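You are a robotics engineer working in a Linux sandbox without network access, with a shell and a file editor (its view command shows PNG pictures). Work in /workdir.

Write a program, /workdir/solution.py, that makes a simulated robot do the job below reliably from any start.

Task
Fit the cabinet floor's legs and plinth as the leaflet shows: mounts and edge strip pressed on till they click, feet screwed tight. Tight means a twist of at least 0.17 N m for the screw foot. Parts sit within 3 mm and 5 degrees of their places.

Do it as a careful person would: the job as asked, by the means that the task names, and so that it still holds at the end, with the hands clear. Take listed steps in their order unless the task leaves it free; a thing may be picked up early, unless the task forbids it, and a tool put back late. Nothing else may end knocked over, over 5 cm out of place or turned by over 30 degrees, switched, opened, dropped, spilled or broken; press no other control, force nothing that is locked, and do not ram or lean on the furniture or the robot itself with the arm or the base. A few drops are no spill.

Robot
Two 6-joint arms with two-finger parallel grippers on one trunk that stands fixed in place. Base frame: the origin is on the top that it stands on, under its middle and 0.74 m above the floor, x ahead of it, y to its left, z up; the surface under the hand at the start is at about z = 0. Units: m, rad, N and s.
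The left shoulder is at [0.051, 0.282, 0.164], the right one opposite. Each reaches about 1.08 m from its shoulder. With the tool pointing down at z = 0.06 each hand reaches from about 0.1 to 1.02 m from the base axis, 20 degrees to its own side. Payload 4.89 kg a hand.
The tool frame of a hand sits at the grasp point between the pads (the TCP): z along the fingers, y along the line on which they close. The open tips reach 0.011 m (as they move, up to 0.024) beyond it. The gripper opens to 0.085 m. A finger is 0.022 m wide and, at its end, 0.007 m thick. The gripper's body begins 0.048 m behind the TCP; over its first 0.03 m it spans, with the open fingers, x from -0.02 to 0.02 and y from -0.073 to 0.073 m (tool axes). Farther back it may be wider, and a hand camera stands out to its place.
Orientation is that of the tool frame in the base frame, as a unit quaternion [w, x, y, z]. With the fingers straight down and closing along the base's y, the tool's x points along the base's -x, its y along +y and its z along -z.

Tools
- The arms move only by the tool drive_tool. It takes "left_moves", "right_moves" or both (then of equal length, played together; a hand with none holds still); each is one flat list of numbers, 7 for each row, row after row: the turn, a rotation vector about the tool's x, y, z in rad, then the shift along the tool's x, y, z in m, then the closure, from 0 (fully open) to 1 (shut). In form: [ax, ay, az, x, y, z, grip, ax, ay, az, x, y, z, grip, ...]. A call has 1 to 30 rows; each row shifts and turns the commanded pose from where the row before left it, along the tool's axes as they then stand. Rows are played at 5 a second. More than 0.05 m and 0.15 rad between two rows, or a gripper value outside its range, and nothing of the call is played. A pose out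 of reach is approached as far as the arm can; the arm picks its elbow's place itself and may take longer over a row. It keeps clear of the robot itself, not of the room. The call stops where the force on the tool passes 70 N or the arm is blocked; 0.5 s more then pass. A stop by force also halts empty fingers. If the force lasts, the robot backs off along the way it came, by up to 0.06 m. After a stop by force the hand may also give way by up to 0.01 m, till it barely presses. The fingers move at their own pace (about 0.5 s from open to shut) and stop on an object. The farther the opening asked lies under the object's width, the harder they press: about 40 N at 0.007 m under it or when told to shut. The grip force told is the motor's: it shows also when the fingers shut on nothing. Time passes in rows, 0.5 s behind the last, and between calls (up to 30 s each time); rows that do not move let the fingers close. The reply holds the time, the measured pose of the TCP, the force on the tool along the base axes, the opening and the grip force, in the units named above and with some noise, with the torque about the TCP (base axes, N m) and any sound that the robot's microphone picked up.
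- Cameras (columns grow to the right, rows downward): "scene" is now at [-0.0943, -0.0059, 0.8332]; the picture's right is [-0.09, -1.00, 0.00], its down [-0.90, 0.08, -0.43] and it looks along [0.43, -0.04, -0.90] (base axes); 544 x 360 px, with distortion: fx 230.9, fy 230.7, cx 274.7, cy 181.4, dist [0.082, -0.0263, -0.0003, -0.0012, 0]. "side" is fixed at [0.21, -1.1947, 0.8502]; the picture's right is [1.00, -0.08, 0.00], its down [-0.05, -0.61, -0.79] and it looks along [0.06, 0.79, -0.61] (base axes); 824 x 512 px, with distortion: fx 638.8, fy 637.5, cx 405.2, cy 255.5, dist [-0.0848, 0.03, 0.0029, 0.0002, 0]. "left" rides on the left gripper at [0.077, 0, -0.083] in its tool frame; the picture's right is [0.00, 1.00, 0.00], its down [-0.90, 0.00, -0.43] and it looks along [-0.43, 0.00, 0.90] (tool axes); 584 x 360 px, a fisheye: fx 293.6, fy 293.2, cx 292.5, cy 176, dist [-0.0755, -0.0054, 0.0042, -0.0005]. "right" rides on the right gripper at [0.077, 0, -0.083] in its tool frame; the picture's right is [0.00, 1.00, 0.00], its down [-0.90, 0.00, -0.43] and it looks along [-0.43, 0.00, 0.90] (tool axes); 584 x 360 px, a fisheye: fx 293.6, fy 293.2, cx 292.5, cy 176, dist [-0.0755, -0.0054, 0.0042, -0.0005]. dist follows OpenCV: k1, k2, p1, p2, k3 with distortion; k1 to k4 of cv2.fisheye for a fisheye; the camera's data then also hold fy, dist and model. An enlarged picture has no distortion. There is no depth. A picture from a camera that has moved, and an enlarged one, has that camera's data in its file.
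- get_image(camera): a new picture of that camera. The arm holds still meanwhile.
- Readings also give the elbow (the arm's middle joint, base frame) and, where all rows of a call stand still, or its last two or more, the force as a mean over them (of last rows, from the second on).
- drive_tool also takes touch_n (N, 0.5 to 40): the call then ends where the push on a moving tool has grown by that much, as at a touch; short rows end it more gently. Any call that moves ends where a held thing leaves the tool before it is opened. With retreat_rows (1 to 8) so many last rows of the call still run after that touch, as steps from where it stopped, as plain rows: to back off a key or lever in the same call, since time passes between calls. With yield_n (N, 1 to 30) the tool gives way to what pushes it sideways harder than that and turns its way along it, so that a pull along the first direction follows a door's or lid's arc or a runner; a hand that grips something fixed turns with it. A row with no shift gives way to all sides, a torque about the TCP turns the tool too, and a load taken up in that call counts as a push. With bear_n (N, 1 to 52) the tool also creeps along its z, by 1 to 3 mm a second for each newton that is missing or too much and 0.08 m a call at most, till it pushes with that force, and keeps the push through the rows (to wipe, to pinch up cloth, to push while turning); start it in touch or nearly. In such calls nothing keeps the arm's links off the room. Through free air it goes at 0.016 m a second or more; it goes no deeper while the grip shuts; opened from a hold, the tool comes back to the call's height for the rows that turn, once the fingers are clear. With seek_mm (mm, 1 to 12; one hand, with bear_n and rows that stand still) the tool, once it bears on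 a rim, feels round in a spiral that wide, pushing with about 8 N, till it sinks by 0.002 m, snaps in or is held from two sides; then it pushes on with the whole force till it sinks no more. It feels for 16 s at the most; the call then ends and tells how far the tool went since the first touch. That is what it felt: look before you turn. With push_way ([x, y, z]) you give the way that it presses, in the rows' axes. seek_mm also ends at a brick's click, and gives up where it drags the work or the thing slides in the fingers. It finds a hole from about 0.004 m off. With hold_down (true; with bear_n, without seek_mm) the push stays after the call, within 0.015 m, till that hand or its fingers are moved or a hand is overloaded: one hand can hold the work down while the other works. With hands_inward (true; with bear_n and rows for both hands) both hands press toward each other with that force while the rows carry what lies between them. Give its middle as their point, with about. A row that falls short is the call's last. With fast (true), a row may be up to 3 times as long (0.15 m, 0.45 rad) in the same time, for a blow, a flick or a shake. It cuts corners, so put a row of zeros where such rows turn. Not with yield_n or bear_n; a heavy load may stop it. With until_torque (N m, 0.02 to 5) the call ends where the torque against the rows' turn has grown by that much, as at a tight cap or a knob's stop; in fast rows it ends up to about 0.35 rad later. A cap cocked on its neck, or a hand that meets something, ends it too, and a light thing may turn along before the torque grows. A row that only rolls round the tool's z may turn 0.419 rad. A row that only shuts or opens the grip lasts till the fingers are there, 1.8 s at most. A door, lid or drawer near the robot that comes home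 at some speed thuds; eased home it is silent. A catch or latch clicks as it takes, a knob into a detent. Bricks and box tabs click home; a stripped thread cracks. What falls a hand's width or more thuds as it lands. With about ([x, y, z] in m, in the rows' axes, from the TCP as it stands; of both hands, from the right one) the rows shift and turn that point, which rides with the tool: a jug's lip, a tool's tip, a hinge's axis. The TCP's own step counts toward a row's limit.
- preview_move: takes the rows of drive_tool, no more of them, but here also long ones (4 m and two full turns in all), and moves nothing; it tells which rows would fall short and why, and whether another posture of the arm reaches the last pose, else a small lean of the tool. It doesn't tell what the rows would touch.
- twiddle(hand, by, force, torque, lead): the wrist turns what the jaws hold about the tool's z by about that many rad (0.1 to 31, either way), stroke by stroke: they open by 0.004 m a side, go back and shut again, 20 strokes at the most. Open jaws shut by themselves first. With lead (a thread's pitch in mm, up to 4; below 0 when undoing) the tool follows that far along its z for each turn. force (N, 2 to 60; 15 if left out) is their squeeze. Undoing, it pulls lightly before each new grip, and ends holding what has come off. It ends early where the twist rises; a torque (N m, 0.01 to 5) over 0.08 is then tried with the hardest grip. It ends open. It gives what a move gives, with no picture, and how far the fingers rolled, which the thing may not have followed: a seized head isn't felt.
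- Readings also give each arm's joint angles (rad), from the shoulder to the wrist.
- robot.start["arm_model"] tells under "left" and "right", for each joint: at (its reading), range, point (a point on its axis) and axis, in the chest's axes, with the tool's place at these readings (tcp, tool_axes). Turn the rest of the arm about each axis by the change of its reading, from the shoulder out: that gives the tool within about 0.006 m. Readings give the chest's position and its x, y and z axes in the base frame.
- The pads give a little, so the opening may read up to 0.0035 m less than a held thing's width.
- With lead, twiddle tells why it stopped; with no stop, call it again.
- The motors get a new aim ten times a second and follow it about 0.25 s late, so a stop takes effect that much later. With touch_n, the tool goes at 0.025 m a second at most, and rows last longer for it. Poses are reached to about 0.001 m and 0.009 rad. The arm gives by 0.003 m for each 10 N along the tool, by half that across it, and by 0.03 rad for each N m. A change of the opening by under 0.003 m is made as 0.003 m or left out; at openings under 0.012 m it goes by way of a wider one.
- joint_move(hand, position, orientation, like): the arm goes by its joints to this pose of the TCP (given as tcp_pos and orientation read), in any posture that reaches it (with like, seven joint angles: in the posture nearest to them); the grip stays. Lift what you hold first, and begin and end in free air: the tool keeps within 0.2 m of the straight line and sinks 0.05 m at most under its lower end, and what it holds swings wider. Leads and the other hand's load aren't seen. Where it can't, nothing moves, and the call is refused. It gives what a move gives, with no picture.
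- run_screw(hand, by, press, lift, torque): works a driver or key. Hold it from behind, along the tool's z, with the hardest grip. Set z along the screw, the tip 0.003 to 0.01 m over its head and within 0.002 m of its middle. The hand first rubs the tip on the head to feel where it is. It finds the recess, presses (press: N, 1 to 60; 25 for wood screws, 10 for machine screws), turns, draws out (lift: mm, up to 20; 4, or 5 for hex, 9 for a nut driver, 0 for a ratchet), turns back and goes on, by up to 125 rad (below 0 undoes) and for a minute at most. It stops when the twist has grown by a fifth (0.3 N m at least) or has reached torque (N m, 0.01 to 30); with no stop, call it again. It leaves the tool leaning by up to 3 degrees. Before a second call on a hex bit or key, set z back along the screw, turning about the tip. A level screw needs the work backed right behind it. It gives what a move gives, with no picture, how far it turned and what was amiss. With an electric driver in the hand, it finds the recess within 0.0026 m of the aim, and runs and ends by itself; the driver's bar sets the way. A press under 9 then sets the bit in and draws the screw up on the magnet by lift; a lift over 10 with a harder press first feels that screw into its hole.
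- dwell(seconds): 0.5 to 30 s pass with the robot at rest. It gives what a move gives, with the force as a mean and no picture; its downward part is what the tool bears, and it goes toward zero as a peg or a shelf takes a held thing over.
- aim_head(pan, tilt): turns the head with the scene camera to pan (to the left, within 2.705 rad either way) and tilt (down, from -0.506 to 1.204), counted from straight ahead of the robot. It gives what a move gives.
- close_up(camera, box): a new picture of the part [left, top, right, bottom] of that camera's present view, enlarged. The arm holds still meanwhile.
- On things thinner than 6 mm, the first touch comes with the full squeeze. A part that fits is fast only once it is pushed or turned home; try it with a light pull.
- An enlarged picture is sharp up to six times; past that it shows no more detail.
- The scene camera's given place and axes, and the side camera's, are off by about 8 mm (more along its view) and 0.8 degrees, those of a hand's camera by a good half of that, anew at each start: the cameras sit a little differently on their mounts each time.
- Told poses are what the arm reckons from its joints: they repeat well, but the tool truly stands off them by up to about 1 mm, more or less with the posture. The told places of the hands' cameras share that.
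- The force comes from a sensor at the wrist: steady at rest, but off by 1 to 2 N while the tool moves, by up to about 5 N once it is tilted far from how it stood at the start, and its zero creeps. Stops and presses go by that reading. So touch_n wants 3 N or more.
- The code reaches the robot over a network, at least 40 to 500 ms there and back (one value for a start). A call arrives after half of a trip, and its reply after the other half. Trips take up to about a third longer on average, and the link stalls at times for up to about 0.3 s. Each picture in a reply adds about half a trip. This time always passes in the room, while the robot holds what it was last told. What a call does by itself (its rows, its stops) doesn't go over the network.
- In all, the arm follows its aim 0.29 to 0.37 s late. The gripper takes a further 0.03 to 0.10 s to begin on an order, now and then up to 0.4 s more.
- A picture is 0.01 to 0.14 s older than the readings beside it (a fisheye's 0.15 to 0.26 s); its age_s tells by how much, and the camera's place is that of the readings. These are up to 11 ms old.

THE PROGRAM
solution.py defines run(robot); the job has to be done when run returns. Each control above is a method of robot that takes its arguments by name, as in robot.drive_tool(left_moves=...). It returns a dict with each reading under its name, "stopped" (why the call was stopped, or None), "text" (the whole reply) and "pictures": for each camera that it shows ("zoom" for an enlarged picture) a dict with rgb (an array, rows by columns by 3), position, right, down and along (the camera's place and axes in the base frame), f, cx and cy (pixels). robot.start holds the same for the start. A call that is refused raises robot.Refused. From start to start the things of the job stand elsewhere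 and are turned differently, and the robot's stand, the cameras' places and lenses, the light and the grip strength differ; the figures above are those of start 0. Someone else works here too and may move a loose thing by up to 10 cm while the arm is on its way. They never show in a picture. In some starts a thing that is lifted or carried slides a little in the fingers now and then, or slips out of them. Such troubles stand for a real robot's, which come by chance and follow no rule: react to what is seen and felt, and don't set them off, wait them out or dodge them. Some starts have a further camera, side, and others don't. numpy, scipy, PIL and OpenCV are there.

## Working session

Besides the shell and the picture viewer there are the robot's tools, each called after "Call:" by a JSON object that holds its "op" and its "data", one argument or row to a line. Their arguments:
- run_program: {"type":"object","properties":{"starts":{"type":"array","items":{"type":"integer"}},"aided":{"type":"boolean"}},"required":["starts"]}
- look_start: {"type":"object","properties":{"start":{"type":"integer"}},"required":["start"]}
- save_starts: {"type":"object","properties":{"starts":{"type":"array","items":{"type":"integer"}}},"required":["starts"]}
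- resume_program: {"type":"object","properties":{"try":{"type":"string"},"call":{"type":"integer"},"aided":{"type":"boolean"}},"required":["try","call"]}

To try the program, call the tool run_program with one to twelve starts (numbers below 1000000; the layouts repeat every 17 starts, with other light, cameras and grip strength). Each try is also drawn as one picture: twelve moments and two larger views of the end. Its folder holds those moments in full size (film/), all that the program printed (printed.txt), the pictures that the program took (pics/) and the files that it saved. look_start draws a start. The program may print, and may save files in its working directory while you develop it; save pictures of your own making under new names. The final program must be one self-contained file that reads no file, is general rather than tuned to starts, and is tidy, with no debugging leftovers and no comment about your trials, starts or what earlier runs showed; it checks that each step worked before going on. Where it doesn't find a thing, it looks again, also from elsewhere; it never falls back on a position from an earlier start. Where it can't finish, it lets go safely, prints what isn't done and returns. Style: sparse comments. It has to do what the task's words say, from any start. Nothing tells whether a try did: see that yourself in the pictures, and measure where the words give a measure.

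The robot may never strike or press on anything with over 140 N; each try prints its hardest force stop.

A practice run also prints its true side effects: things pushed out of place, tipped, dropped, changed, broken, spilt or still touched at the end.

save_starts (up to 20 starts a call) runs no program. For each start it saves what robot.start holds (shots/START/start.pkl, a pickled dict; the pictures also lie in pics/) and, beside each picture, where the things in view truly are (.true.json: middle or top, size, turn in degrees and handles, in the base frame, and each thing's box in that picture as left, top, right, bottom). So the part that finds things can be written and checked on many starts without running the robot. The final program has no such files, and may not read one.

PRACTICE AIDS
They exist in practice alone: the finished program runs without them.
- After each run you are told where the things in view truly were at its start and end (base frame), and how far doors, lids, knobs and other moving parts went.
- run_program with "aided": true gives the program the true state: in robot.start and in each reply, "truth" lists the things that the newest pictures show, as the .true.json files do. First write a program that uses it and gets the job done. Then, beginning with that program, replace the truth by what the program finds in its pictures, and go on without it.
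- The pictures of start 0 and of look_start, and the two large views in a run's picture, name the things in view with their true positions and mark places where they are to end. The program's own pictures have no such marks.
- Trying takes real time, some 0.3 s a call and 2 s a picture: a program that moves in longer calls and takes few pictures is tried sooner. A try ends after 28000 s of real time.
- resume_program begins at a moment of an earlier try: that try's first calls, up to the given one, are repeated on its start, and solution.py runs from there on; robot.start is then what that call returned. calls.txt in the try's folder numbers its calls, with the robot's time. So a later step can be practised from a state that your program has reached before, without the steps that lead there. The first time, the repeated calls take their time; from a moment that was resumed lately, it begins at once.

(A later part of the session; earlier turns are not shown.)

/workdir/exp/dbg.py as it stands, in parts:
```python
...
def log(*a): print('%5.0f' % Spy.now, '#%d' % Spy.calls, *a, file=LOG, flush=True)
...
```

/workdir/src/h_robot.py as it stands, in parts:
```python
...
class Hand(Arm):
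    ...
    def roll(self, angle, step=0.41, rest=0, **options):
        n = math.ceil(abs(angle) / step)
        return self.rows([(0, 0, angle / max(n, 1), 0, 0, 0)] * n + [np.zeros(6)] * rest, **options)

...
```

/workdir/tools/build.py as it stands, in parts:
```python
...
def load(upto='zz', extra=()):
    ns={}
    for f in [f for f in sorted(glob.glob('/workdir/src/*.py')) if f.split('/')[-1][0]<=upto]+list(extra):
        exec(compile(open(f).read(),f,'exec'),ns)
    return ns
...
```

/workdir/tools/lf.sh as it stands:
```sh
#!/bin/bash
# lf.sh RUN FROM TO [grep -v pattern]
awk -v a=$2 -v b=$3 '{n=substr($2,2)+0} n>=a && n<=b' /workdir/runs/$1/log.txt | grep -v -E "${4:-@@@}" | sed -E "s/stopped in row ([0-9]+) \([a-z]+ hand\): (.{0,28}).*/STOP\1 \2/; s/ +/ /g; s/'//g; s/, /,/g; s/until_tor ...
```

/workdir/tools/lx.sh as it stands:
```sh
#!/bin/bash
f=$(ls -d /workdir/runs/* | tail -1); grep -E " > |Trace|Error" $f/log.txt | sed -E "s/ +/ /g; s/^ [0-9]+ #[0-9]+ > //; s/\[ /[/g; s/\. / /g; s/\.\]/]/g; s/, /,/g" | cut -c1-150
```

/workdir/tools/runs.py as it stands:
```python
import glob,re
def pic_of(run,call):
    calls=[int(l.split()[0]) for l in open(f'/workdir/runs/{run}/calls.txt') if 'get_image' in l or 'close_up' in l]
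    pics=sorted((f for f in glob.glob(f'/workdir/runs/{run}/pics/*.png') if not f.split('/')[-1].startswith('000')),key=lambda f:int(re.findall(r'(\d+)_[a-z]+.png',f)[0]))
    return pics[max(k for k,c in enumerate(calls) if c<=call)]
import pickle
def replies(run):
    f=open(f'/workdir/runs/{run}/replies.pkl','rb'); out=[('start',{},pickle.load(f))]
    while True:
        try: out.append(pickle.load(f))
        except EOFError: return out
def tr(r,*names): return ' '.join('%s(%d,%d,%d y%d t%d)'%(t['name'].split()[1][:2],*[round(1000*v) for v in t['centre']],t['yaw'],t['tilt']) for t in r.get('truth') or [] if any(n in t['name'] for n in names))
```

```bash
cd /workdir && cat > exp/r3.py <<'E'
import sys,re,glob,numpy as np; sys.path.insert(0,'tools')
from runs import replies
for run in ['028_start0']+[r[5:] for r in sorted(glob.glob('runs/031_*'))[:12]]:
    R=replies(run); log=open(f'runs/{run}/log.txt').read()
    cs=[int(m.group(1)) for m in re.finditer(r'#(\d+) (relatch|fill ======== foot)',log)]
    if 'relatch' not in log and '028' not in run: continue
    print(run); last=None
    for c in cs:
        T=R[c][2].get('truth') or []; P=[t for t in T if 'panel' in t['name']]
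        if not P: continue
        s=' '.join('(%d,%d z%d y%+d)'%(*[round(1000*v) for v in t['centre']],(t['yaw']-P[0]['yaw']+90)%180-90) for t in T if 'mount' in t['name'])
        if s!=last: print('  ',c,P[0]['yaw'],s)
        last=s
E
python exp/r3.py | head -70; python - <<'E'
import sys; sys.path.insert(0,'/workdir/tools')
from runs import replies
R=replies('031_start3'); print(R[299][2]['truth'][:3]); print(R[263][2]['text'])
E
```

```text
028_start0
   283 -8.0 (383,-26 z41 y-1) (161,-101 z41 y+0) (175,2 z41 y+0) (369,-129 z41 y+0)
   339 -8.0 (383,-26 z41 y-1) (161,-100 z41 y+0) (175,3 z41 y-1) (369,-129 z41 y+0)
   393 -8.0 (383,-26 z41 y-1) (161,-100 z41 y+0) (175,3 z41 y-1) (369,-129 z42 y-1)
   505 -8.0 (383,-27 z41 y-1) (161,-101 z41 y-1) (175,2 z41 y-1) (369,-130 z41 y-1)
031_start14
   283 -28.0 (129,-72 z41 y+0) (315,-170 z41 y+1) (364,-78 z41 y-1) (178,20 z41 y+1)
   335 -28.0 (129,-72 z41 y+0) (315,-170 z41 y+1) (364,-78 z41 y-1) (178,20 z42 y-1)
   348 -28.0 (129,-72 z41 y+0) (315,-170 z41 y+1) (364,-78 z41 y-1) (177,20 z42 y+0)
   361 -28.0 (129,-72 z41 y+0) (315,-170 z41 y+1) (364,-78 z41 y-1) (178,20 z42 y+0)
   415 -28.0 (130,-72 z41 y+0) (316,-170 z41 y-1) (364,-78 z41 y-1) (178,20 z42 y+0)
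   428 -28.0 (130,-73 z41 y+0) (316,-170 z41 y-1) (364,-78 z41 y-1) (178,19 z42 y+0)
   441 -28.0 (131,-72 z41 y+0) (316,-171 z41 y-1) (365,-79 z41 y-1) (179,20 z42 y-1)
   454 -28.0 (131,-72 z41 y+0) (316,-171 z41 y-1) (365,-79 z41 y-1) (179,20 z41 y+0)
   522 -28.0 (131,-72 z41 y-1) (316,-171 z41 y-1) (365,-79 z41 y-1) (180,20 z41 y+0)
   535 -28.0 (131,-72 z42 y-1) (316,-171 z41 y-1) (365,-79 z41 y-1) (180,19 z41 y+0)
   548 -28.0 (131,-72 z42 y+0) (316,-171 z41 y-1) (365,-79 z41 y-1) (179,19 z42 y+0)
   561 -28.0 (131,-73 z42 y+0) (317,-171 z41 y-1) (365,-79 z41 y-1) (179,19 z42 y+0)
   574 -28.0 (132,-73 z42 y+0) (317,-171 z41 y-1) (365,-79 z41 y-1) (180,19 z42 y+0)
   587 -28.0 (131,-73 z42 y-1) (317,-171 z41 y-1) (365,-79 z41 y-1) (180,19 z42 y+0)
   600 -28.0 (131,-73 z42 y+0) (317,-171 z41 y-1) (365,-79 z41 y-1) (180,19 z42 y+0)
   613 -28.0 (132,-73 z42 y+0) (318,-171 z41 y-1) (366,-79 z41 y+0) (180,19 z42 y+0)
031_start15
   295 0.0 (438,91 z42 y+0) (437,195 z41 y+0) (228,89 z41 y+1) (227,193 z41 y+1)
   308 0.0 (438,91 z41 y+0) (437,195 z41 y+0) (228,89 z41 y+1) (227,193 z41 y+1)
   360 1.0 (438,91 z41 y-1) (437,195 z41 y-1) (228,89 z41 y+1) (227,193 z41 y+0)
   373 1.0 (438,91 z41 y-1) (437,195 z41 y-1) (228,89 z41 y+0) (227,193 z41 y+0)
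   442 1.0 (438,91 z41 y-1) (437,195 z41 y-1) (228,89 z41 y-1) (227,193 z41 y+0)
   455 0.0 (437,91 z41 y+0) (436,195 z41 y+0) (227,89 z41 y+0) (226,193 z41 y+1)
   481 1.0 (437,91 z41 y-1) (436,195 z41 y-1) (227,89 z41 y-1) (226,193 z41 y+0)
   536 1.0 (437,91 z41 y-1) (436,195 z41 y-1) (227,89 z41 y-1) (226,193 z42 y-1)
   549 1.0 (437,91 z41 y-1) (436,195 z41 y-1) (227,89 z41 y-1) (226,193 z41 y-1)
   563 0.0 (436,91 z41 y+0) (436,195 z41 y+0) (226,89 z41 y+0) (226,193 z41 y+0)
031_start16
   276 -1.0 (180,-35 z41 y+0) (393,64 z41 y+0) (183,69 z41 y+0) (390,-40 z41 y+0)
   326 -1.0 (180,-35 z41 y+0) (392,64 z41 y-1) (183,69 z41 y+0) (390,-40 z41 y+0)
   379 -1.0 (180,-35 z42 y-1) (392,64 z41 y-1) (182,69 z41 y+0) (390,-40 z41 y+0)
   392 -1.0 (180,-35 z42 y+0) (392,64 z41 y-1) (182,69 z41 y+0) (390,-40 z41 y+0)
   405 -1.0 (180,-35 z42 y+0) (392,64 z41 y-1) (183,69 z41 y+0) (390,-39 z41 y+0)
   418 -1.0 (180,-35 z42 y+0) (392,64 z41 y-1) (183,69 z41 y+0) (390,-40 z41 y+0)
   431 -1.0 (181,-35 z42 y+0) (392,64 z41 y-1) (183,69 z41 y+0) (390,-40 z41 y+0)
   481 -1.0 (181,-35 z42 y+0) (392,64 z41 y-1) (183,69 z42 y-1) (390,-40 z41 y+0)
   494 -1.0 (181,-35 z42 y+0) (392,64 z41 y-1) (183,69 z42 y+0) (390,-40 z41 y+0)
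   521 -1.0 (181,-35 z42 y+0) (393,64 z41 y-1) (183,69 z42 y+0) (390,-40 z41 y+0)
   534 -1.0 (181,-35 z42 y+0) (393,64 z41 y-1) (183,69 z42 y+0) (391,-39 z41 y+0)
031_start3
   286 -90.0 (382,-45 z42 y-1) (382,-255 z41 y+0) (278,-45 z41 y-1) (278,-255 z41 y+0)
   299 -90.0 (382,-45 z41 y-1) (382,-255 z41 y+0) (278,-45 z41 y-1) (278,-255 z41 y+0)
   352 -90.0 (381,-46 z41 y-1) (382,-255 z41 y+0) (278,-45 z41 y-1) (278,-255 z41 y+0)
   378 -90.0 (381,-46 z41 y+0) (382,-255 z41 y+0) (278,-45 z41 y-1) (278,-255 z41 y+0)
   437 -90.0 (381,-46 z41 y-1) (381,-256 z41 y-1) (278,-46 z41 y-1) (277,-256 z41 y+0)
   463 -90.0 (381,-45 z41 y+0) (381,-256 z41 y-1) (278,-46 z41 y-1) (277,-256 z41 y+0)
   476 -90.0 (381,-45 z41 y+0) (381,-256 z41 y-1) (278,-45 z41 y-1) (277,-255 z41 y-1)
   570 -90.0 (381,-45 z41 y+0) (380,-255 z41 y-1) (277,-44 z41 y-1) (276,-254 z41 y-1)
031_start6
   342 91.0 (357,-168 z41 y+0) (253,-169 z41 y+0) (354,42 z41 y+0) (250,41 z41 y+0)
   395 91.0 (357,-168 z41 y+0) (253,-170 z41 y+0) (354,42 z41 y+0) (250,40 z41 y+0)
   448 91.0 (357,-168 z42 y-1) (253,-170 z41 y+0) (354,42 z41 y+0) (250,40 z41 y+0)
   461 91.0 (357,-168 z41 y-1) (253,-170 z41 y+0) (354,42 z41 y+0) (250,40 z41 y+0)
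   474 91.0 (357,-169 z41 y-1) (253,-170 z41 y+0) (354,42 z41 y+0) (250,40 z41 y+0)
   487 91.0 (357,-168 z41 y-1) (253,-169 z41 y+0) (354,42 z41 y+0) (250,41 z41 y+0)
   540 91.0 (356,-168 z41 y-1) (252,-169 z42 y+0) (354,42 z41 y-1) (250,41 z41 y+0)
   553 91.0 (356,-168 z41 y-1) (252,-169 z41 y+0) (354,42 z41 y-1) (250,41 z41 y+0)
   566 91.0 (356,-167 z41 y-1) (252,-169 z41 y+0) (354,42 z41 y-1) (250,41 z41 y+0)
   579 91.0 (356,-167 z41 y-1) (252,-169 z41 y+0) (354,42 z41 y-1) (249,41 z41 y+0)
   592 91.0 (356,-167 z41 y-1) (252,-169 z41 y+0) (354,43 z41 y-1) (249,41 z41 y+0)
   605 91.0 (356,-167 z41 y-1) (252,-169 z41 y-1) (354,43 z41 y-1) (249,41 z41 y+0)
   631 91.0 (356,-167 z41 y-1) (252,-168 z41 y-1) (354,43 z41 y-1) (250,42 z41 y+0)
031_start9
   311 -95.0 (151,-111 z39 y+0) (169,98 z39 y+0) (272,89 z42 y+0) (254,-120 z42 y+0)
[{'name': 'cabinet floor panel', 'centre': [0.33, -0.15, 0.012], 'size': [0.3, 0.2, 0.018], 'yaw': -90.0, 'tilt': 0, 'foot_top_z': [0.003, 0.021]}, {'name': 'plinth clip', 'centre': [0.264, -0.255, 0.041], 'size': [0.044, 0.072, 0.03], 'yaw': -90.0, 'tilt': 0, 'foot_top_z': [0.026, 0.056]}, {'name': 'plinth clip', 'centre': [0.264, -0.045, 0.041], 'size': [0.044, 0.072, 0.03], 'yaw': -90.0, 'tilt': 0, 'foot_top_z': [0.026, 0.056]}]
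time: 537.1
left_tcp_pos: [0.1214, 0.215, 0.4424]
left_orientation: [0.0, 0.198, 0.98, 0.003]
left_force: [1.1, 0.1, 0.0]
left_torque: [-0.03, 0.15, -0.01]
left_finger_gap: 0.0437
left_grip_force: 0.1
left_joint angles: [0.611, -0.696, 0.0, 1.749, 1.051, 1.576, 0.213]
left_elbow: [-0.1669, 0.5712, 0.4901]
right_tcp_pos: [0.3827, -0.0452, 0.1223]
right_orientation: [-0.002, 0.929, 0.371, -0.001]
right_force: [0.5, -0.1, 2.2]
right_torque: [0.0, 0.12, 0.05]
right_finger_gap: 0.0512
right_grip_force: 31.9
right_joint angles: [0.583, 0.124, 0.0, 2.047, 2.171, 1.566, 2.964]
right_elbow: [0.0998, -0.385, 0.586]
right joints allow a turn about the tool's z of: [0.0, -5.934]
chest position: [-0.0, -0.0, 0.164]
chest axes: [[1.0, 0.0, 0.0], [0.0, 1.0, 0.0], [0.0, 0.0, 1.0]]
head pan, tilt: [-0.312, 1.183]
heard: pop
```

```bash
cd /workdir && grep -E " > " runs/029_start0/log.txt | sed -E "s/ +/ /g; s/^ [0-9]+ #[0-9]+ > //; s/\[ /[/g; s/\. / /g; s/\.\]/]/g; s/, /,/g" | cut -c1-150 | head -40; W=160 tools/lf.sh 031_start3 58 66 'check_hold|watch|follow'; W=160 tools/lf.sh 031_start16 86 94 'check_hold|watch|follow'; W=160 tools/lf.sh 031_start16 168 177 'check_hold|watch|follow'; for r in runs/028_*; do grep -E "press_in|press_foot|secure|bear_n': (3[0-9]|4[0-9]|5[0-9])" $r/log.txt | sed -n '5,12p' | sed -E "s/ +/ /g; s/'//g" | cut -c1-150; echo; done | head -60
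```

```text
gripped dp (0.0,0.0,0.0) dr [0 0 0] F [0.5 -0.4 0.9] T [0.04 0.07 0.03] [(42,171.0,0)] home 3 pop
press 12 dp (-0.4,-0.2,-0.3) dr [0.1 -0.3 -0 ] F [0 -0.5 13 ] T [-0.08 0.15 0 ] [(42,171.0,0)] home 3 
press 24 dp (-0.6,-0.2,-1.6) dr [-0 -0.3 -0 ] F [0.8 -0.1 25.8] T [-0.1 0.1 0 ] [(41,171.0,0)] home 3 
back dp (-0.6,-0.2,-1.6) dr [-0 -0.3 0.1] F [0.5 -0.5 25.9] T [-0.01 0.06 -0.19] [(41,171.0,0)] home 3 
eased dp (-1.0,-0.1,-1.6) dr [0.1 -0.2 0.4] F [-0.1 0.5 3.3] T [0.03 0.08 0 ] [(41,171.0,0)] home 3 
pull dp (-1.0,-0.1,-1.6) dr [0.1 -0.2 0.4] F [0.3 0.6 3.5] T [0.01 0.11 -0.01] [(41,171.0,0)] home 3 
pull dp (-1.0,-0.1,-1.6) dr [0.1 -0.2 0.4] F [0.7 -0.2 1.1] T [0.02 0.08 -0.01] [(41,171.0,0)] home 3 
pull dp (-1.0,-0.1,-1.6) dr [0.1 -0.2 0.4] F [0.4 0.1 0.6] T [-0.01 0.05 -0.02] [(41,171.0,0)] home 3 
push dp (-1.0,-0.1,-1.6) dr [0.1 -0.2 0.4] F [0.6 0 1 ] T [0.01 0.08 0 ] [(41,171.0,0)] home 3 
push dp (-1.0,-0.1,-1.6) dr [0.1 -0.2 0.4] F [0.4 0.2 3.4] T [0.06 0.11 -0.01] [(41,171.0,0)] home 3 
push dp (-0.9,-0.1,-1.6) dr [0.1 -0.2 0.4] F [0.4 0.4 3.3] T [0.02 0.11 -0.01] [(41,171.0,0)] home 3 
push dp (-0.9,-0.1,-1.6) dr [0.1 -0.2 0.4] F [0 0.9 5.6] T [0.05 0.12 -0.01] [(41,171.0,0)] home 3 
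push dp (-0.9,-0.1,-1.6) dr [0.1 -0.2 0.4] F [-0.5 1.5 8 ] T [0.05 0.12 0 ] [(41,171.0,0)] home 3 
push dp (-0.9,-0.1,-1.6) dr [0.1 -0.2 0.4] F [-0.4 1.5 7.5] T [0.05 0.13 0 ] [(41,171.0,0)] home 3 
push dp (-0.9,-0.1,-1.6) dr [0.1 -0.2 0.4] F [-0.7 2.3 10 ] T [0.02 0.17 0.01] [(41,171.0,0)] home 3 
push dp (-0.9,-0.1,-1.6) dr [0.1 -0.2 0.4] F [-1.1 2.4 9.8] T [0 0.1 0.01] [(41,171.0,0)] home 3 
push dp (-0.9,-0.2,-1.6) dr [0.1 -0.2 0.4] F [-1.6 2.5 12 ] T [0.07 0.13 0.01] [(41,171.0,0)] home 3 
push dp (-0.9,-0.2,-1.6) dr [0.1 -0.2 0.4] F [-1.5 3.5 14.7] T [0.04 0.2 0.01] [(41,171.0,0)] home 3 
push dp (-0.8,-0.2,-1.6) dr [-0 -0.3 0.4] F [-2.2 3.3 14.3] T [0.05 0.09 0.01] [(41,171.0,0)] home 3 
push dp (-0.8,-0.2,-1.6) dr [-0 -0.3 0.4] F [-2.3 3.6 16.5] T [0.09 0.16 0.02] [(41,171.0,0)] home 3 
push dp (-0.8,-0.2,-1.6) dr [-0 -0.3 0.4] F [-2.6 3.9 16.8] T [0.06 0.11 0.01] [(41,171.0,0)] home 3 
push dp (-0.8,-0.3,-1.6) dr [-0 -0.3 0.4] F [-3.1 4.6 19 ] T [0.04 0.13 0.02] [(41,171.0,0)] home 3 
push dp (-0.7,-0.3,-1.7) dr [-0 -0.3 0.4] F [-2.5 4.4 19.4] T [0.06 0.19 0.01] [(41,171.0,0)] home 3 
push dp (-0.7,-0.3,-1.7) dr [-0.1 -0.4 0.4] F [-3.1 1.8 20.4] T [0.07 0.18 0.01] [(41,171.0,0)] home 3 
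push dp (-0.8,-0.3,-1.7) dr [-0.2 -0.3 0.4] F [-0.8 1.8 22.8] T [0.03 0.17 0.01] [(41,171.0,0)] home 3 
eased dp (-1.0,-0.1,-1.6) dr [-0.1 -0.4 0.4] F [0.2 0.7 3.3] T [-0.02 0.07 -0.01] [(41,171.0,0)] home 3 
side dp (-1.0,-0.1,-1.6) dr [-0.1 -0.4 0.4] F [0.4 0.7 3.1] T [-0.02 0.09 -0.01] [(41,171.0,0)] home 3 
side dp (-0.9,0.3,-1.6) dr [-0.3 -0.3 0.4] F [0.4 -2.4 2.7] T [-0.01 0.1 0 ] [(41,171.0,0)] home 3 
side dp (-0.9,0.3,-1.6) dr [-0.3 -0.3 0.5] F [0.5 -1.9 3.2] T [-0.07 0.13 0 ] [(41,171.0,0)] home 3 
side dp (-0.7,0.8,-1.7) dr [-0.4 -0.2 0.5] F [0.2 -2.6 3.3] T [-0.13 0.09 0.01] [(41,171.0,0)] home 3 
side dp (-0.6,0.9,-1.7) dr [-0.4 -0.3 0.5] F [0.4 -2.7 3.1] T [-0.16 0.14 0.02] [(41,172.0,1)] home 3 
return dp (-0.6,1.0,-1.6) dr [-0.4 -0.2 0.5] F [0.5 -2.6 2.7] T [-0.13 0.16 0.03] [(41,172.0,1)] home 3 
return dp (-0.6,1.0,-1.6) dr [-0.4 -0.2 0.5] F [0.4 -2.4 3 ] T [-0.14 0.16 0.03] [(41,172.0,1)] home 3 
return dp (-0.7,0.7,-1.7) dr [-0.1 -0.2 0.5] F [0.4 -1 2.9] T [-0.1 0.16 0.03] [(41,172.0,0)] home 3 
return dp (-0.7,0.6,-1.7) dr [-0.1 -0.2 0.5] F [0.3 -1.3 3.2] T [-0.04 0.16 0.02] [(41,172.0,0)] home 3 
return dp (-0.7,0.5,-1.8) dr [-0.1 -0.2 0.5] F [0.2 -0.8 3.2] T [-0.01 0.12 0.01] [(41,172.0,0)] home 3 
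side dp (-0.7,0.5,-1.8) dr [-0.1 -0.2 0.5] F [0.3 -0.9 3.3] T [-0.01 0.12 0.01] [(41,172.0,0)] home 3 
side dp (-0.7,0.4,-1.8) dr [-0.1 -0.2 0.5] F [0 -1.2 3.2] T [0.03 0.08 0.01] [(41,172.0,0)] home 3 
side dp (-0.2,0.3,-1.8) dr [-0.1 -0.2 0.5] F [-0.9 -0.4 3.4] T [-0.01 0.17 0.02] [(41,172.0,0)] home 3 
side dp (-0.1,0.1,-1.6) dr [-0.1 -0.2 0.5] F [-0.6 -0.6 3.4] T [0.01 0.2 0.02] [(41,172.0,0)] home 3 
 142 #60 click_in True h (0.2) 
 151 #66 fill ======== mount True loose 0 
 151 #66 next_move left mount (172.0,176.3,19.9) cost 3.3 w34 lean 41,22 detour to (451.1,174.8,11.1) [2.2s]
 253 #89 r {touch_n: 5} 4 p (393.3,77.5,63.0) F [0.4,0.9,0.6] T [-0.29,0.07,-0.02] gap 0.0339 STOP4 the force on the tool change
 253 #89 lower (15.4) 
 255 #90 r {bear_n: 10} 5 p (393.0,77.7,62.9) F [-1.1,2.0,8.4] T [-0.37,-0.04,0.01] gap 0.0339 
 260 #91 r {bear_n: 20,seek_mm: 4} 5 p (393.1,77.6,52.5) F [0.7,0.8,0.7] T [-0.21,0.05,0.01] gap 0.0339 HEARD snap STOP5 it sank and bears again,or 
 260 #91 click_in True h (4.5) 
 264 #94 fill ======== mount True loose 0 
 264 #94 next_move right mount (186.4,386.3,18.8) cost 5.4 w34 lean 28,46 detour to (488.9,-285.2,11.1) 
 441 #172 r {touch_n: 5} 4 p (183.6,76.0,62.0) F [0.2,1.5,0.5] T [-0.16,0.02,-0.01] gap 0.0339 STOP4 the force on the tool change
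 441 #172 lower (11.9) 
 443 #173 r {bear_n: 10} 5 p (183.6,76.5,61.9) F [-0.4,-1.3,9.1] T [-0.36,0.05,-0.04] gap 0.0339 
 447 #174 r {bear_n: 20,seek_mm: 4} 5 p (182.7,75.5,51.6) F [-0.6,0.8,0.3] T [-0.24,0.0,0.02] gap 0.0339 HEARD snap STOP5 it sank and bears again,or 
 447 #174 click_in True h (1.1) 
 451 #177 fill ======== mount True loose 0 [3.6s]
 451 #177 next_move right clip (494.7,340.8,14.4) cost 1.7 w44 lean 0,0 FINAL to (389.8,-40.0,25.8) 
 938 #400 l {bear_n: 36, yield_n: 1} 8 p (368.4,-128.6,134.6) F [1.5, 0.2, 35.4] T [0.12, -0.07, 0.01] gap 0.0 q5 2.018 
 957 #409 l {bear_n: 36, yield_n: 1} 8 p (382.4,-25.7,134.8) F [0.8, -0.5, 35.7] T [0.1, -0.05, 0.03] gap 0.0 q5 2.129 
 977 #418 l {bear_n: 36, yield_n: 1} 8 p (171.5,3.0,133.7) F [-0.3, -2.5, 34.0] T [0.02, -0.05, 0.01] gap 0.0 q5 2.166 
 997 #427 l {bear_n: 36, yield_n: 1} 8 p (368.2,-129.4,134.5) F [0.8, -0.3, 37.5] T [0.27, -0.06, 0.04] gap 0.0 q5 2.285 
 1016 #436 l {bear_n: 36, yield_n: 1} 8 p (382.6,-26.2,134.6) F [0.3, -0.4, 35.9] T [0.12, 0.04, 0.03] gap 0.0 q5 2.396 
 1036 #445 l {bear_n: 36, yield_n: 1} 8 p (171.4,3.5,133.4) F [-1.3, -1.2, 36.9] T [0.13, -0.07, 0.0] gap 0.0 q5 2.431 
 1188 #512 r {bear_n: 36, yield_n: 1} 8 p (156.7,-101.6,132.7) F [1.5, 0.6, 35.5] T [-0.04, 0.2, 0.0] gap 0.0 q5 -1.859 
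 1207 #521 r {bear_n: 36, yield_n: 1} 8 p (171.4,2.3,133.1) F [0.9, 1.2, 34.2] T [-0.05, 0.07, -0.02] gap 0.0 q5 -1.991 

 1006 #488 l {bear_n: 36, yield_n: 1} 8 p (112.4,-195.3,132.8) F [-1.2, 1.5, 37.4] T [0.13, -0.11, -0.04] gap 0.0 q5 1.833 
 1023 #497 l {bear_n: 36, yield_n: 1} 8 p (135.4,-94.5,132.8) F [1.0, -0.3, 35.1] T [0.19, -0.02, -0.01] gap 0.0 q5 1.73 
 1041 #506 l {bear_n: 36, yield_n: 1} 8 p (318.0,-245.1,134.8) F [-1.8, 0.1, 37.0] T [0.21, -0.07, 0.01] gap 0.0 q5 1.829 
 1058 #515 l {bear_n: 36, yield_n: 1} 8 p (342.9,-144.0,134.9) F [-0.7, -1.2, 35.8] T [0.19, -0.18, 0.0] gap 0.0 q5 1.709 
 1075 #524 l {bear_n: 36, yield_n: 1} 8 p (112.8,-195.5,132.9) F [-2.2, -2.3, 36.4] T [0.17, -0.14, -0.02] gap 0.0 q5 1.824 
 1092 #533 l {bear_n: 36, yield_n: 1} 8 p (135.7,-93.6,132.7) F [-1.0, -1.7, 36.4] T [0.12, -0.13, 0.02] gap 0.0 q5 1.721 
 1110 #542 l {bear_n: 36, yield_n: 1} 8 p (318.5,-244.5,134.9) F [-1.4, 0.5, 35.7] T [0.17, -0.1, 0.02] gap 0.0 q5 1.82 
 1126 #551 l {bear_n: 36, yield_n: 1} 8 p (342.5,-143.8,134.6) F [-1.1, -0.9, 35.2] T [0.11, -0.17, 0.02] gap 0.0 q5 1.7 

 1086 #598 r {bear_n: 32, yield_n: 2} 8 p (452.5,-194.1,129.0) F [3.3, 1.4, 30.2] T [-0.03, 0.15, 0.03] gap 0.0188 q5 1.606 
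 1088 #599 r {bear_n: 42, yield_n: 2} 8 p (454.4,-194.0,120.2) F [3.6, 0.7, 35.9] T [0.03, 0.24, 0.06] gap 0.0188 q5 1.602 
 1188 #661 r {bear_n: 32, yield_n: 2} 8 p (449.7,-144.3,119.7) F [0.2, 1.5, 30.6] T [-0.04, 0.33, -0.22] gap 0.0188 q5 -1.438 HEARD snap 

 1144 #580 l {bear_n: 32, yield_n: 2} 8 p (296.2,-90.2,115.7) F [-0.9, -1.2, 24.7] T [0.24, 0.02, -0.01] gap 0.0184 q5 -2.072 
 1281 #660 l {bear_n: 32, yield_n: 2} 8 p (308.8,-87.7,112.2) F [0.8, 0.6, 21.8] T [0.26, -0.08, -0.04] gap 0.0188 q5 1.065 HEARD snap 

 1169 #539 l {bear_n: 42, yield_n: 2} 8 p (95.2,151.6,108.7) F [-4.6, -1.3, 28.8] T [-0.11, -0.11, 0.07] gap 0.0183 q5 -0.525 HEARD pop 
 1212 #566 l {bear_n: 32, yield_n: 2} 8 p (94.7,153.5,112.1) F [-3.9, 3.5, 28.3] T [-0.01, -0.03, -0.01] gap 0.0183 q5 -0.356 
 1252 #586 l {bear_n: 32, yield_n: 2} 8 p (91.6,149.6,110.6) F [-4.6, 2.0, 28.4] T [0.01, -0.02, 0.02] gap 0.0183 q5 -0.321 
 1325 #620 l {bear_n: 32, yield_n: 2} 8 p (88.1,147.6,122.3) F [-3.5, -0.7, 29.5] T [-0.12, -0.08, -0.04] gap 0.0189 q5 2.801 
 1327 #621 l {bear_n: 42, yield_n: 2} 8 p (88.7,147.9,107.8) F [-0.6, 0.4, 29.1] T [-0.13, -0.2, -0.05] gap 0.0183 q5 2.803 
 1367 #646 l {bear_n: 32, yield_n: 2} 8 p (94.6,133.4,109.1) F [-5.4, 1.1, 27.2] T [-0.19, -0.03, -0.13] gap 0.0183 q5 2.662 

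 1152 #564 l {bear_n: 32, yield_n: 2} 8 p (292.9,5.3,118.1) F [-0.6, 3.1, 29.9] T [-0.11, 0.11, -0.02] gap 0.0185 q5 0.651 HEARD snap 

 480 #216 l {bear_n: 32} 8 p (257.9,-170.4,51.2) F [-2.2, 6.6, 30.8] T [0.21, 0.12, -0.09] gap 0.0341 q5 0.937 HEARD snap 
 1267 #584 l {bear_n: 32, yield_n: 2} 8 p (399.3,-62.1,119.3) F [1.9, -0.8, 28.1] T [-0.02, 0.14, 0.0] gap 0.0192 q5 2.316 HEARD pop, snap 
 1270 #585 l {bear_n: 42, yield_n: 2} 8 p (400.0,-61.6,100.5) F [2.1, -0.2, 27.6] T [-0.04, 0.2, 0.01] gap 0.0192 q5 2.316 

 697 #305 l {bear_n: 36, yield_n: 1} 8 p (272.5,90.1,134.9) F [1.2, -0.6, 35.3] T [-0.06, 0.09, 0.01] gap 0.0 q5 1.887 
 714 #313 l {bear_n: 36, yield_n: 1} 8 p (272.8,89.4,135.1) F [-1.7, -0.6, 35.7] T [-0.01, 0.11, 0.02] gap 0.0 q5 1.878 
 859 #375 r {bear_n: 36, yield_n: 1} 8 p (255.2,-121.6,135.0) F [-0.6, -0.4, 36.2] T [-0.08, -0.1, 0.02] gap 0.0 q5 -1.939 
 878 #384 r {bear_n: 36, yield_n: 1} 8 p (272.9,88.0,135.0) F [0.6, 0.5, 35.6] T [0.04, -0.01, 0.05] gap 0.0 q5 -1.874 
 898 #393 r {bear_n: 36, yield_n: 1} 8 p (254.9,-122.4,134.8) F [-0.3, 0.3, 32.9] T [-0.07, -0.07, 0.01] gap 0.0 q5 -1.932 
 918 #402 r {bear_n: 36, yield_n: 1} 8 p (273.2,88.1,135.1) F [0.0, 0.8, 35.4] T [0.02, -0.01, 0.03] gap 0.0 q5 -1.873 
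 1059 #462 r {bear_n: 36, yield_n: 1} 8 p (164.4,96.9,133.5) F [-1.0, -0.2, 36.5] T [-0.04, -0.12, 0.05] gap 0.0 q5 -1.929 
 1079 #471 r {bear_n: 36, yield_n: 1} 8 p (271.8,88.1,134.9) F [-0.1, 1.6, 35.3] T [-0.07, -0.1, 0.03] gap 0.0 q5 -1.868 
```

```bash
cd /workdir && python - <<'E'
import sys; sys.path.insert(0,'/workdir/tools')
import pickle
f=open('runs/030_start0/replies.pkl','rb'); R=[]
while True:
    try: R.append(pickle.load(f))
    except EOFError: break
for n,kw,o in R[-17:]:
    if n=='drive_tool': print({k:v for k,v in kw.items() if 'moves' not in k and k!='push_way'},o['left_tcp_pos'],o['left_force'],o['left_finger_gap'],o['left_grip_force'],o.get('heard'))
E
W=160 tools/lf.sh 031_start3 50 60 'check_hold|watch|follow'; W=160 tools/lf.sh 031_start5 58 62 'check_hold|watch|follow'; W=160 tools/lf.sh 031_start5 100 106 'check_hold|watch|follow'
```

```text
{} [0.3685, -0.129, 0.1124] [-2.4, 4.9, 22.1] 0.0516 39.2 None
{} [0.3685, -0.129, 0.1124] [-2.2, 4.5, 22.1] 0.0516 39.0 None
{} [0.3685, -0.1289, 0.1124] [0.6, 1.1, 20.8] 0.0516 39.0 None
{'bear_n': 36, 'yield_n': 1} [0.3688, -0.1293, 0.1063] [-1.0, 0.2, 31.8] 0.0516 38.1 None
{'bear_n': 50, 'yield_n': 1} [0.3687, -0.1292, 0.0786] [-3.5, 3.7, 43.1] 0.0512 33.4 None
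{'bear_n': 2, 'yield_n': 1} [0.3682, -0.1288, 0.0788] [-0.9, 0.6, 2.8] 0.0508 33.6 None
{} [0.368, -0.1289, 0.0788] [-0.1, -0.3, -0.5] 0.0508 33.0 None
{} [0.368, -0.1288, 0.0799] [-0.2, -0.7, 0.3] 0.0508 33.4 None
{} [0.3681, -0.1287, 0.0807] [-0.7, -0.5, -0.9] 0.0508 32.6 None
{} [0.368, -0.1288, 0.0815] [0.3, -0.3, -0.8] 0.0508 32.8 None
{'bear_n': 6, 'yield_n': 1} [0.3686, -0.1289, 0.0802] [-0.6, 0.4, 6.2] 0.0508 33.0 None
{'bear_n': 12, 'yield_n': 1} [0.3685, -0.1288, 0.0801] [0.0, -0.2, 11.9] 0.0508 33.1 None
{'bear_n': 24, 'yield_n': 1} [0.3682, -0.129, 0.0788] [0.3, -1.1, 22.5] 0.0508 32.9 snap
{'bear_n': 2, 'yield_n': 1} [0.3683, -0.1291, 0.0789] [0.0, 0.3, 2.2] 0.0508 33.1 None
{} [0.3681, -0.1291, 0.0774] [-0.1, -0.4, 0.2] 0.0619 0.0 None
{} [0.3682, -0.1283, 0.1471] [0.1, 0.3, -1.7] 0.0619 0.0 None
 133 #55 l {touch_n: 5} 4 p (373.7,-44.4,58.6) F [-0.7,0.0,-0.4] T [-0.05,-0.1,-0.01] gap 0.034 
 133 #55 lower (7.7) 
 135 #56 l {bear_n: 10} 5 p (373.6,-44.4,52.5) F [-0.7,1.1,10.8] T [0.0,-0.05,0.03] gap 0.034 
 138 #57 l {bear_n: 32} 8 p (373.4,-44.0,50.9) F [-2.8,4.6,30.0] T [0.18,-0.26,0.06] gap 0.034 HEARD snap 
 142 #60 click_in True h (0.2) 
 165 #58 l {bear_n: 10} 5 p (372.7,-55.3,53.4) F [-1.2,2.2,12.1] T [0.09,0.01,0.08] gap 0.034 
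 168 #59 l {bear_n: 32} 8 p (372.5,-55.2,52.0) F [-3.0,6.9,31.0] T [0.18,-0.23,0.24] gap 0.034 HEARD snap 
 173 #62 click_in True h (0.3) 
 260 #100 l {bear_n: 10} 5 p (272.7,-55.1,53.3) F [-1.1,2.2,10.5] T [0.14,0.1,0.04] gap 0.034 
 262 #101 l {bear_n: 32} 8 p (272.9,-54.9,51.4) F [-4.7,8.5,30.2] T [0.22,0.04,0.05] gap 0.034 HEARD snap 
 268 #104 click_in True h (-0.7) 
```

```bash
cd /workdir && cat > exp/r4.py <<'E'
import sys,re,glob,numpy as np; sys.path.insert(0,'tools')
from runs import replies
from scipy.spatial.transform import Rotation as Ro
np.set_printoptions(suppress=True,linewidth=200)
rows=[]
for run in sorted(glob.glob('runs/031_*'))[:12]:
    run=run[5:]; R=replies(run)
    for k,(n,kw,o) in enumerate(R):
        if kw.get('until_torque') and kw.get('bear_n')==4:
            s='left' if 'left_moves' in kw else 'right'; a,b=R[k-2][2],R[k-1][2]
            M=Ro.from_quat(np.roll(b[s+'_orientation'],-1)).as_matrix(); d=lambda key,x=a,y=b:np.subtract(y[s+key],x[s+key])
            first='touch_n' in R[k-2][1]
            tilt=np.degrees(np.arccos(-M[2,2]))
            rows.append((not first,'G' if b.get('heard') else 'S' if o.get('heard') else '-',run[9:],k,M.T@d('_force'),M.T@d('_torque'),1000*M.T@d('_tcp_pos'),tilt,b[s+'_grip_force']))
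for r in sorted(rows,key=lambda r:r[:2]):
    if r[0] and r[1]=='-' and r[3]%4: continue
    print('later' if r[0] else 'first',r[1],r[2],r[3],'F',r[4].round(1),'T',r[5].round(2)[:2],'dp',r[6].round(1),'tilt %.1f'%r[7],r[8])
E
python exp/r4.py | sed -E 's/ +/ /g; s/\[ /[/g'
```

```text
first - 14 310 F [-0.1 0.2 -0.5] T [0.01 0. ] dp [0. -0. -0.4] tilt 0.7 34.7
first - 14 389 F [0.3 -0.2 -3. ] T [-0.04 -0.12] dp [0.2 -0.2 -0.4] tilt 0.6 34.9
first - 14 499 F [0.2 -0.4 -0.1] T [-0.08 -0.03] dp [-0. 0. -0.5] tilt 0.4 35.0
first - 16 251 F [-0.2 -0.5 -0.5] T [0.03 0.03] dp [0.2 -0.6 -0.8] tilt 0.6 28.0
first - 5 418 F [0.1 -0.1 -0.1] T [0.04 -0.01] dp [0.2 -0.3 -0.9] tilt 0.5 25.8
first - 6 318 F [-1.2 0.7 -2.9] T [0.03 0.05] dp [0.1 0.2 -0.4] tilt 0.4 28.0
first - 6 369 F [1.5 3.3 -0.2] T [-0.12 0.13] dp [-0.1 0.3 -0.4] tilt 0.3 28.4
first - 6 423 F [-0.8 -0.3 -3.1] T [0.01 -0.02] dp [-0.3 -0.5 -0.5] tilt 0.4 27.7
first - 9 287 F [0.8 -2.2 -2.6] T [0.11 0.13] dp [0.4 -0.9 -0.6] tilt 1.2 29.9
first G 12 246 F [-0.2 0.4 -0.6] T [0.04 0.03] dp [0. 0.1 -0.5] tilt 0.7 31.9
first G 12 358 F [-0.6 -0.3 -3. ] T [-0.1 -0.05] dp [0. 0.1 -0.4] tilt 0.5 32.0
first G 13 492 F [-0.4 0.7 -3.8] T [0.02 -0.02] dp [0. 0.1 -0.5] tilt 0.2 20.0
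first G 15 419 F [-0.2 -0.7 -3.2] T [-0.05 -0.1 ] dp [-0.2 -0.2 -0.6] tilt 0.1 29.0
first G 15 512 F [-1.3 -0.2 -5.7] T [-0.02 -0.01] dp [0.3 -0.3 -1.4] tilt 0.1 28.8
first G 16 303 F [0.4 -0.4 -0.5] T [-0.02 -0.06] dp [0.3 -0.4 -0.4] tilt 0.7 31.3
first G 16 354 F [-0.5 -1.1 -2.8] T [-0.13 -0.01] dp [-0.5 -0.1 -0.6] tilt 0.2 28.1
first G 16 457 F [0.6 -1.4 -4.4] T [-0.03 0.15] dp [-0.3 0.4 -2.1] tilt 0.3 28.1
first G 2 423 F [0.1 0. -0.4] T [-0. -0.] dp [0.1 0.1 -0.4] tilt 1.3 18.3
first G 3 328 F [0.3 -0.4 0.1] T [-0.07 -0.02] dp [0. 0.1 -0.3] tilt 0.5 31.5
first G 8 278 F [-0. -0.1 -0.2] T [-0.03 0. ] dp [-0. 0. -0.2] tilt 0.5 26.2
first G 8 438 F [0.1 -0.2 -0.2] T [0.02 -0.01] dp [0.1 -0.2 -0.5] tilt 0.3 26.3
first S 12 300 F [-0.8 -0.3 -3. ] T [-0.03 -0.02] dp [-0. -0.1 -0.5] tilt 0.7 32.1
first S 13 299 F [-0.1 0.4 -2.1] T [-0.02 -0.1 ] dp [0. 0.3 -0.4] tilt 0.4 25.7
first S 13 355 F [-0.2 -0.3 0.3] T [-0.12 0.19] dp [0.1 -0.1 -0.5] tilt 0.5 19.4
first S 13 409 F [0. -0.4 -0.7] T [-0.02 -0.01] dp [-0. -0.2 -0.3] tilt 0.6 25.7
first S 14 259 F [-0.5 0.7 -2.3] T [0.12 -0.01] dp [0.1 -0.2 -0.5] tilt 0.5 34.6
first S 15 271 F [-0.8 -0.2 -2.6] T [-0.03 0.01] dp [0.1 -0.1 -0.5] tilt 0.5 29.1
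first S 15 335 F [1. -2.1 -2.8] T [-0.03 0.01] dp [-0.1 0. -0.5] tilt 0.3 25.6
first S 2 265 F [-0.2 0.6 -2.4] T [0.01 -0.01] dp [0.1 -0. -0.4] tilt 1.3 20.7
first S 2 317 F [-0.7 0.4 -2.8] T [0.05 -0.02] dp [-0.1 -0.2 -0.6] tilt 1.2 23.9
first S 2 369 F [0.1 -0.1 -0.2] T [-0.04 0.02] dp [-0.1 0.4 -0.4] tilt 1.0 18.4
first S 3 263 F [1.7 2.7 -2.3] T [0.01 0.06] dp [0.4 -0.2 -0.3] tilt 0.3 31.3
first S 3 413 F [0.3 -0.4 -0.3] T [-0.02 -0.03] dp [-0.1 -0.2 -0.5] tilt 0.3 31.5
first S 3 506 F [1.2 -3. -1.8] T [-0.04 -0.01] dp [-0.1 -0.1 -0.5] tilt 0.5 31.6
first S 5 261 F [-0.1 -0.5 0. ] T [0.18 0.11] dp [0.2 -0.3 -0.5] tilt 0.3 25.6
first S 5 313 F [-0.1 -0.9 -0.1] T [-0.01 0.05] dp [0.1 -0.7 -0.9] tilt 0.3 29.0
first S 5 364 F [0.1 -0.3 -0.7] T [-0.06 -0. ] dp [-0. 0. -0.3] tilt 0.5 29.0
first S 6 517 F [-0.7 0.2 -2.8] T [-0.04 -0.01] dp [0. 0.3 -0.4] tilt 0.7 28.5
first S 8 330 F [-0.1 0.3 -0. ] T [0.01 0.03] dp [-0. 0.2 -0.4] tilt 0.3 25.5
first S 8 384 F [-0.7 -0.6 -0.1] T [-0.04 0.06] dp [-0.5 -0.4 -0.6] tilt 0.4 22.0
first S 9 338 F [0.2 -0. -2.4] T [-0.02 -0.07] dp [0.5 -0.1 -0.4] tilt 1.0 29.3
first S 9 432 F [-0.7 -0.2 -0. ] T [-0. 0.08] dp [-0.1 -0.1 -0.2] tilt 1.8 28.9
later - 12 368 F [-0.3 0.2 -0.4] T [0.02 0.01] dp [-0. -0.1 -0.3] tilt 1.1 32.3
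later - 13 308 F [0.1 -0.1 0.1] T [-0.01 0.01] dp [-0. 0.1 -0.5] tilt 0.5 19.9
later - 13 360 F [-0.3 0.3 -0.6] T [0.03 0.03] dp [0.4 -0.4 -0.3] tilt 1.2 19.4
later - 13 364 F [0.1 -0.9 -0.6] T [-0.12 -0.01] dp [0. -0.1 -0.4] tilt 1.0 23.0
later - 14 268 F [1.2 -0.5 0.3] T [-0.08 -0.18] dp [0.1 0.5 -0.5] tilt 0.9 34.5
later - 15 340 F [0. 0.1 0.1] T [0.02 0. ] dp [-0.2 -0. -0.4] tilt 0.7 29.3
later - 16 256 F [-0.1 -0.5 -0.4] T [-0.04 0.02] dp [-0. -0.1 -0.4] tilt 0.6 31.4
later - 16 260 F [-0.5 0.5 -0.2] T [0.07 0.07] dp [0.1 -0.1 -0.4] tilt 0.5 31.1
later - 16 308 F [0. 0.4 -0.2] T [0.03 0. ] dp [-0.1 0.1 -0.4] tilt 1.3 31.5
later - 16 312 F [-0.4 0.5 -0.1] T [0.03 0.05] dp [-0.1 0.2 -0.5] tilt 1.4 31.8
later - 2 432 F [0. -0.1 0.2] T [-0.02 -0. ] dp [-0. -0.1 -0.3] tilt 1.8 18.9
later - 2 436 F [-0.1 0.3 -0.6] T [0.06 0.03] dp [-0. -0.1 -0.4] tilt 1.6 24.0
later - 3 332 F [-0.2 0.1 0.1] T [0.01 0.03] dp [-0. 0. -0.3] tilt 0.5 31.5
later - 5 368 F [-0.7 0.4 -2.2] T [0.03 -0.01] dp [-0. -0.1 -0.4] tilt 0.5 28.7
later - 8 288 F [-0.4 0.3 -0.1] T [0.02 0.01] dp [-0.1 -0.1 -0.4] tilt 1.4 23.1
later - 8 340 F [-0.2 0.2 -0.2] T [0.02 0.03] dp [-0.1 0.1 -0.4] tilt 0.9 26.2
later - 8 388 F [0.3 -0.3 0.1] T [-0.08 -0. ] dp [-0. 0.1 -0.3] tilt 0.6 25.8
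later - 8 392 F [0. 0.8 -0.4] T [0.04 -0. ] dp [-0. 0.2 -0.4] tilt 1.0 25.5
later - 9 292 F [-0.2 -0.2 -0.3] T [-0.05 0.05] dp [0.2 0.2 -0.5] tilt 1.2 28.7
later - 9 296 F [0.7 0.7 -0.3] T [0.05 -0.07] dp [0.3 0.3 -0.3] tilt 0.6 28.9
later G 14 395 F [0.4 0.4 0.1] T [0.08 -0.04] dp [0. -0.1 -0.3] tilt 0.6 34.8
later G 14 507 F [-0.7 1. -2.4] T [0.07 0.04] dp [0.1 0.1 -0.3] tilt 1.0 35.0
later G 6 428 F [-1.1 0.2 -4.8] T [-0.06 -0.01] dp [0.4 0.4 -1.7] tilt 0.4 28.7
later S 14 320 F [-0.3 -0.3 -0.3] T [-0.06 0.05] dp [0. 0.1 -0.4] tilt 1.5 34.7
later S 15 275 F [-0.1 0.2 0.1] T [0.19 0.12] dp [0.2 -0.1 -0.4] tilt 1.0 29.0
later S 15 280 F [-0.3 0.2 -0.3] T [0.05 0.04] dp [0. -0.1 -0.4] tilt 1.3 28.7
later S 16 364 F [-0.5 0.7 0.2] T [0. 0.] dp [-0.2 0.5 -0.3] tilt 0.9 31.3
later S 3 516 F [-0.2 -0.1 -0.1] T [-0.01 0.05] dp [-0. -0. -0.4] tilt 0.7 31.4
later S 5 374 F [0.1 -0. -0.2] T [-0.01 0. ] dp [0.2 0.1 -0.3] tilt 0.9 29.1
later S 5 423 F [0.9 0.6 -0.2] T [0.08 -0.11] dp [-0.2 0.3 -0.4] tilt 0.6 26.1
later S 5 428 F [-0. 0.6 -0.5] T [0.02 0.03] dp [0.1 0.4 -0.4] tilt 0.9 25.6
later S 6 521 F [-0.4 -0.1 0. ] T [-0.02 0.05] dp [-0.1 0.1 -0.5] tilt 1.2 28.3
later S 6 525 F [-0.3 -0.6 -0.4] T [-0.06 0.05] dp [0.1 0. -0.4] tilt 2.0 28.4
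later S 8 282 F [0.1 0.4 0. ] T [0.02 -0.01] dp [0.1 0.2 -0.3] tilt 0.9 25.7
later S 9 347 F [2.2 -4. 0.1] T [-0.06 -0.03] dp [0.1 -0.3 -0.4] tilt 0.3 28.9
```

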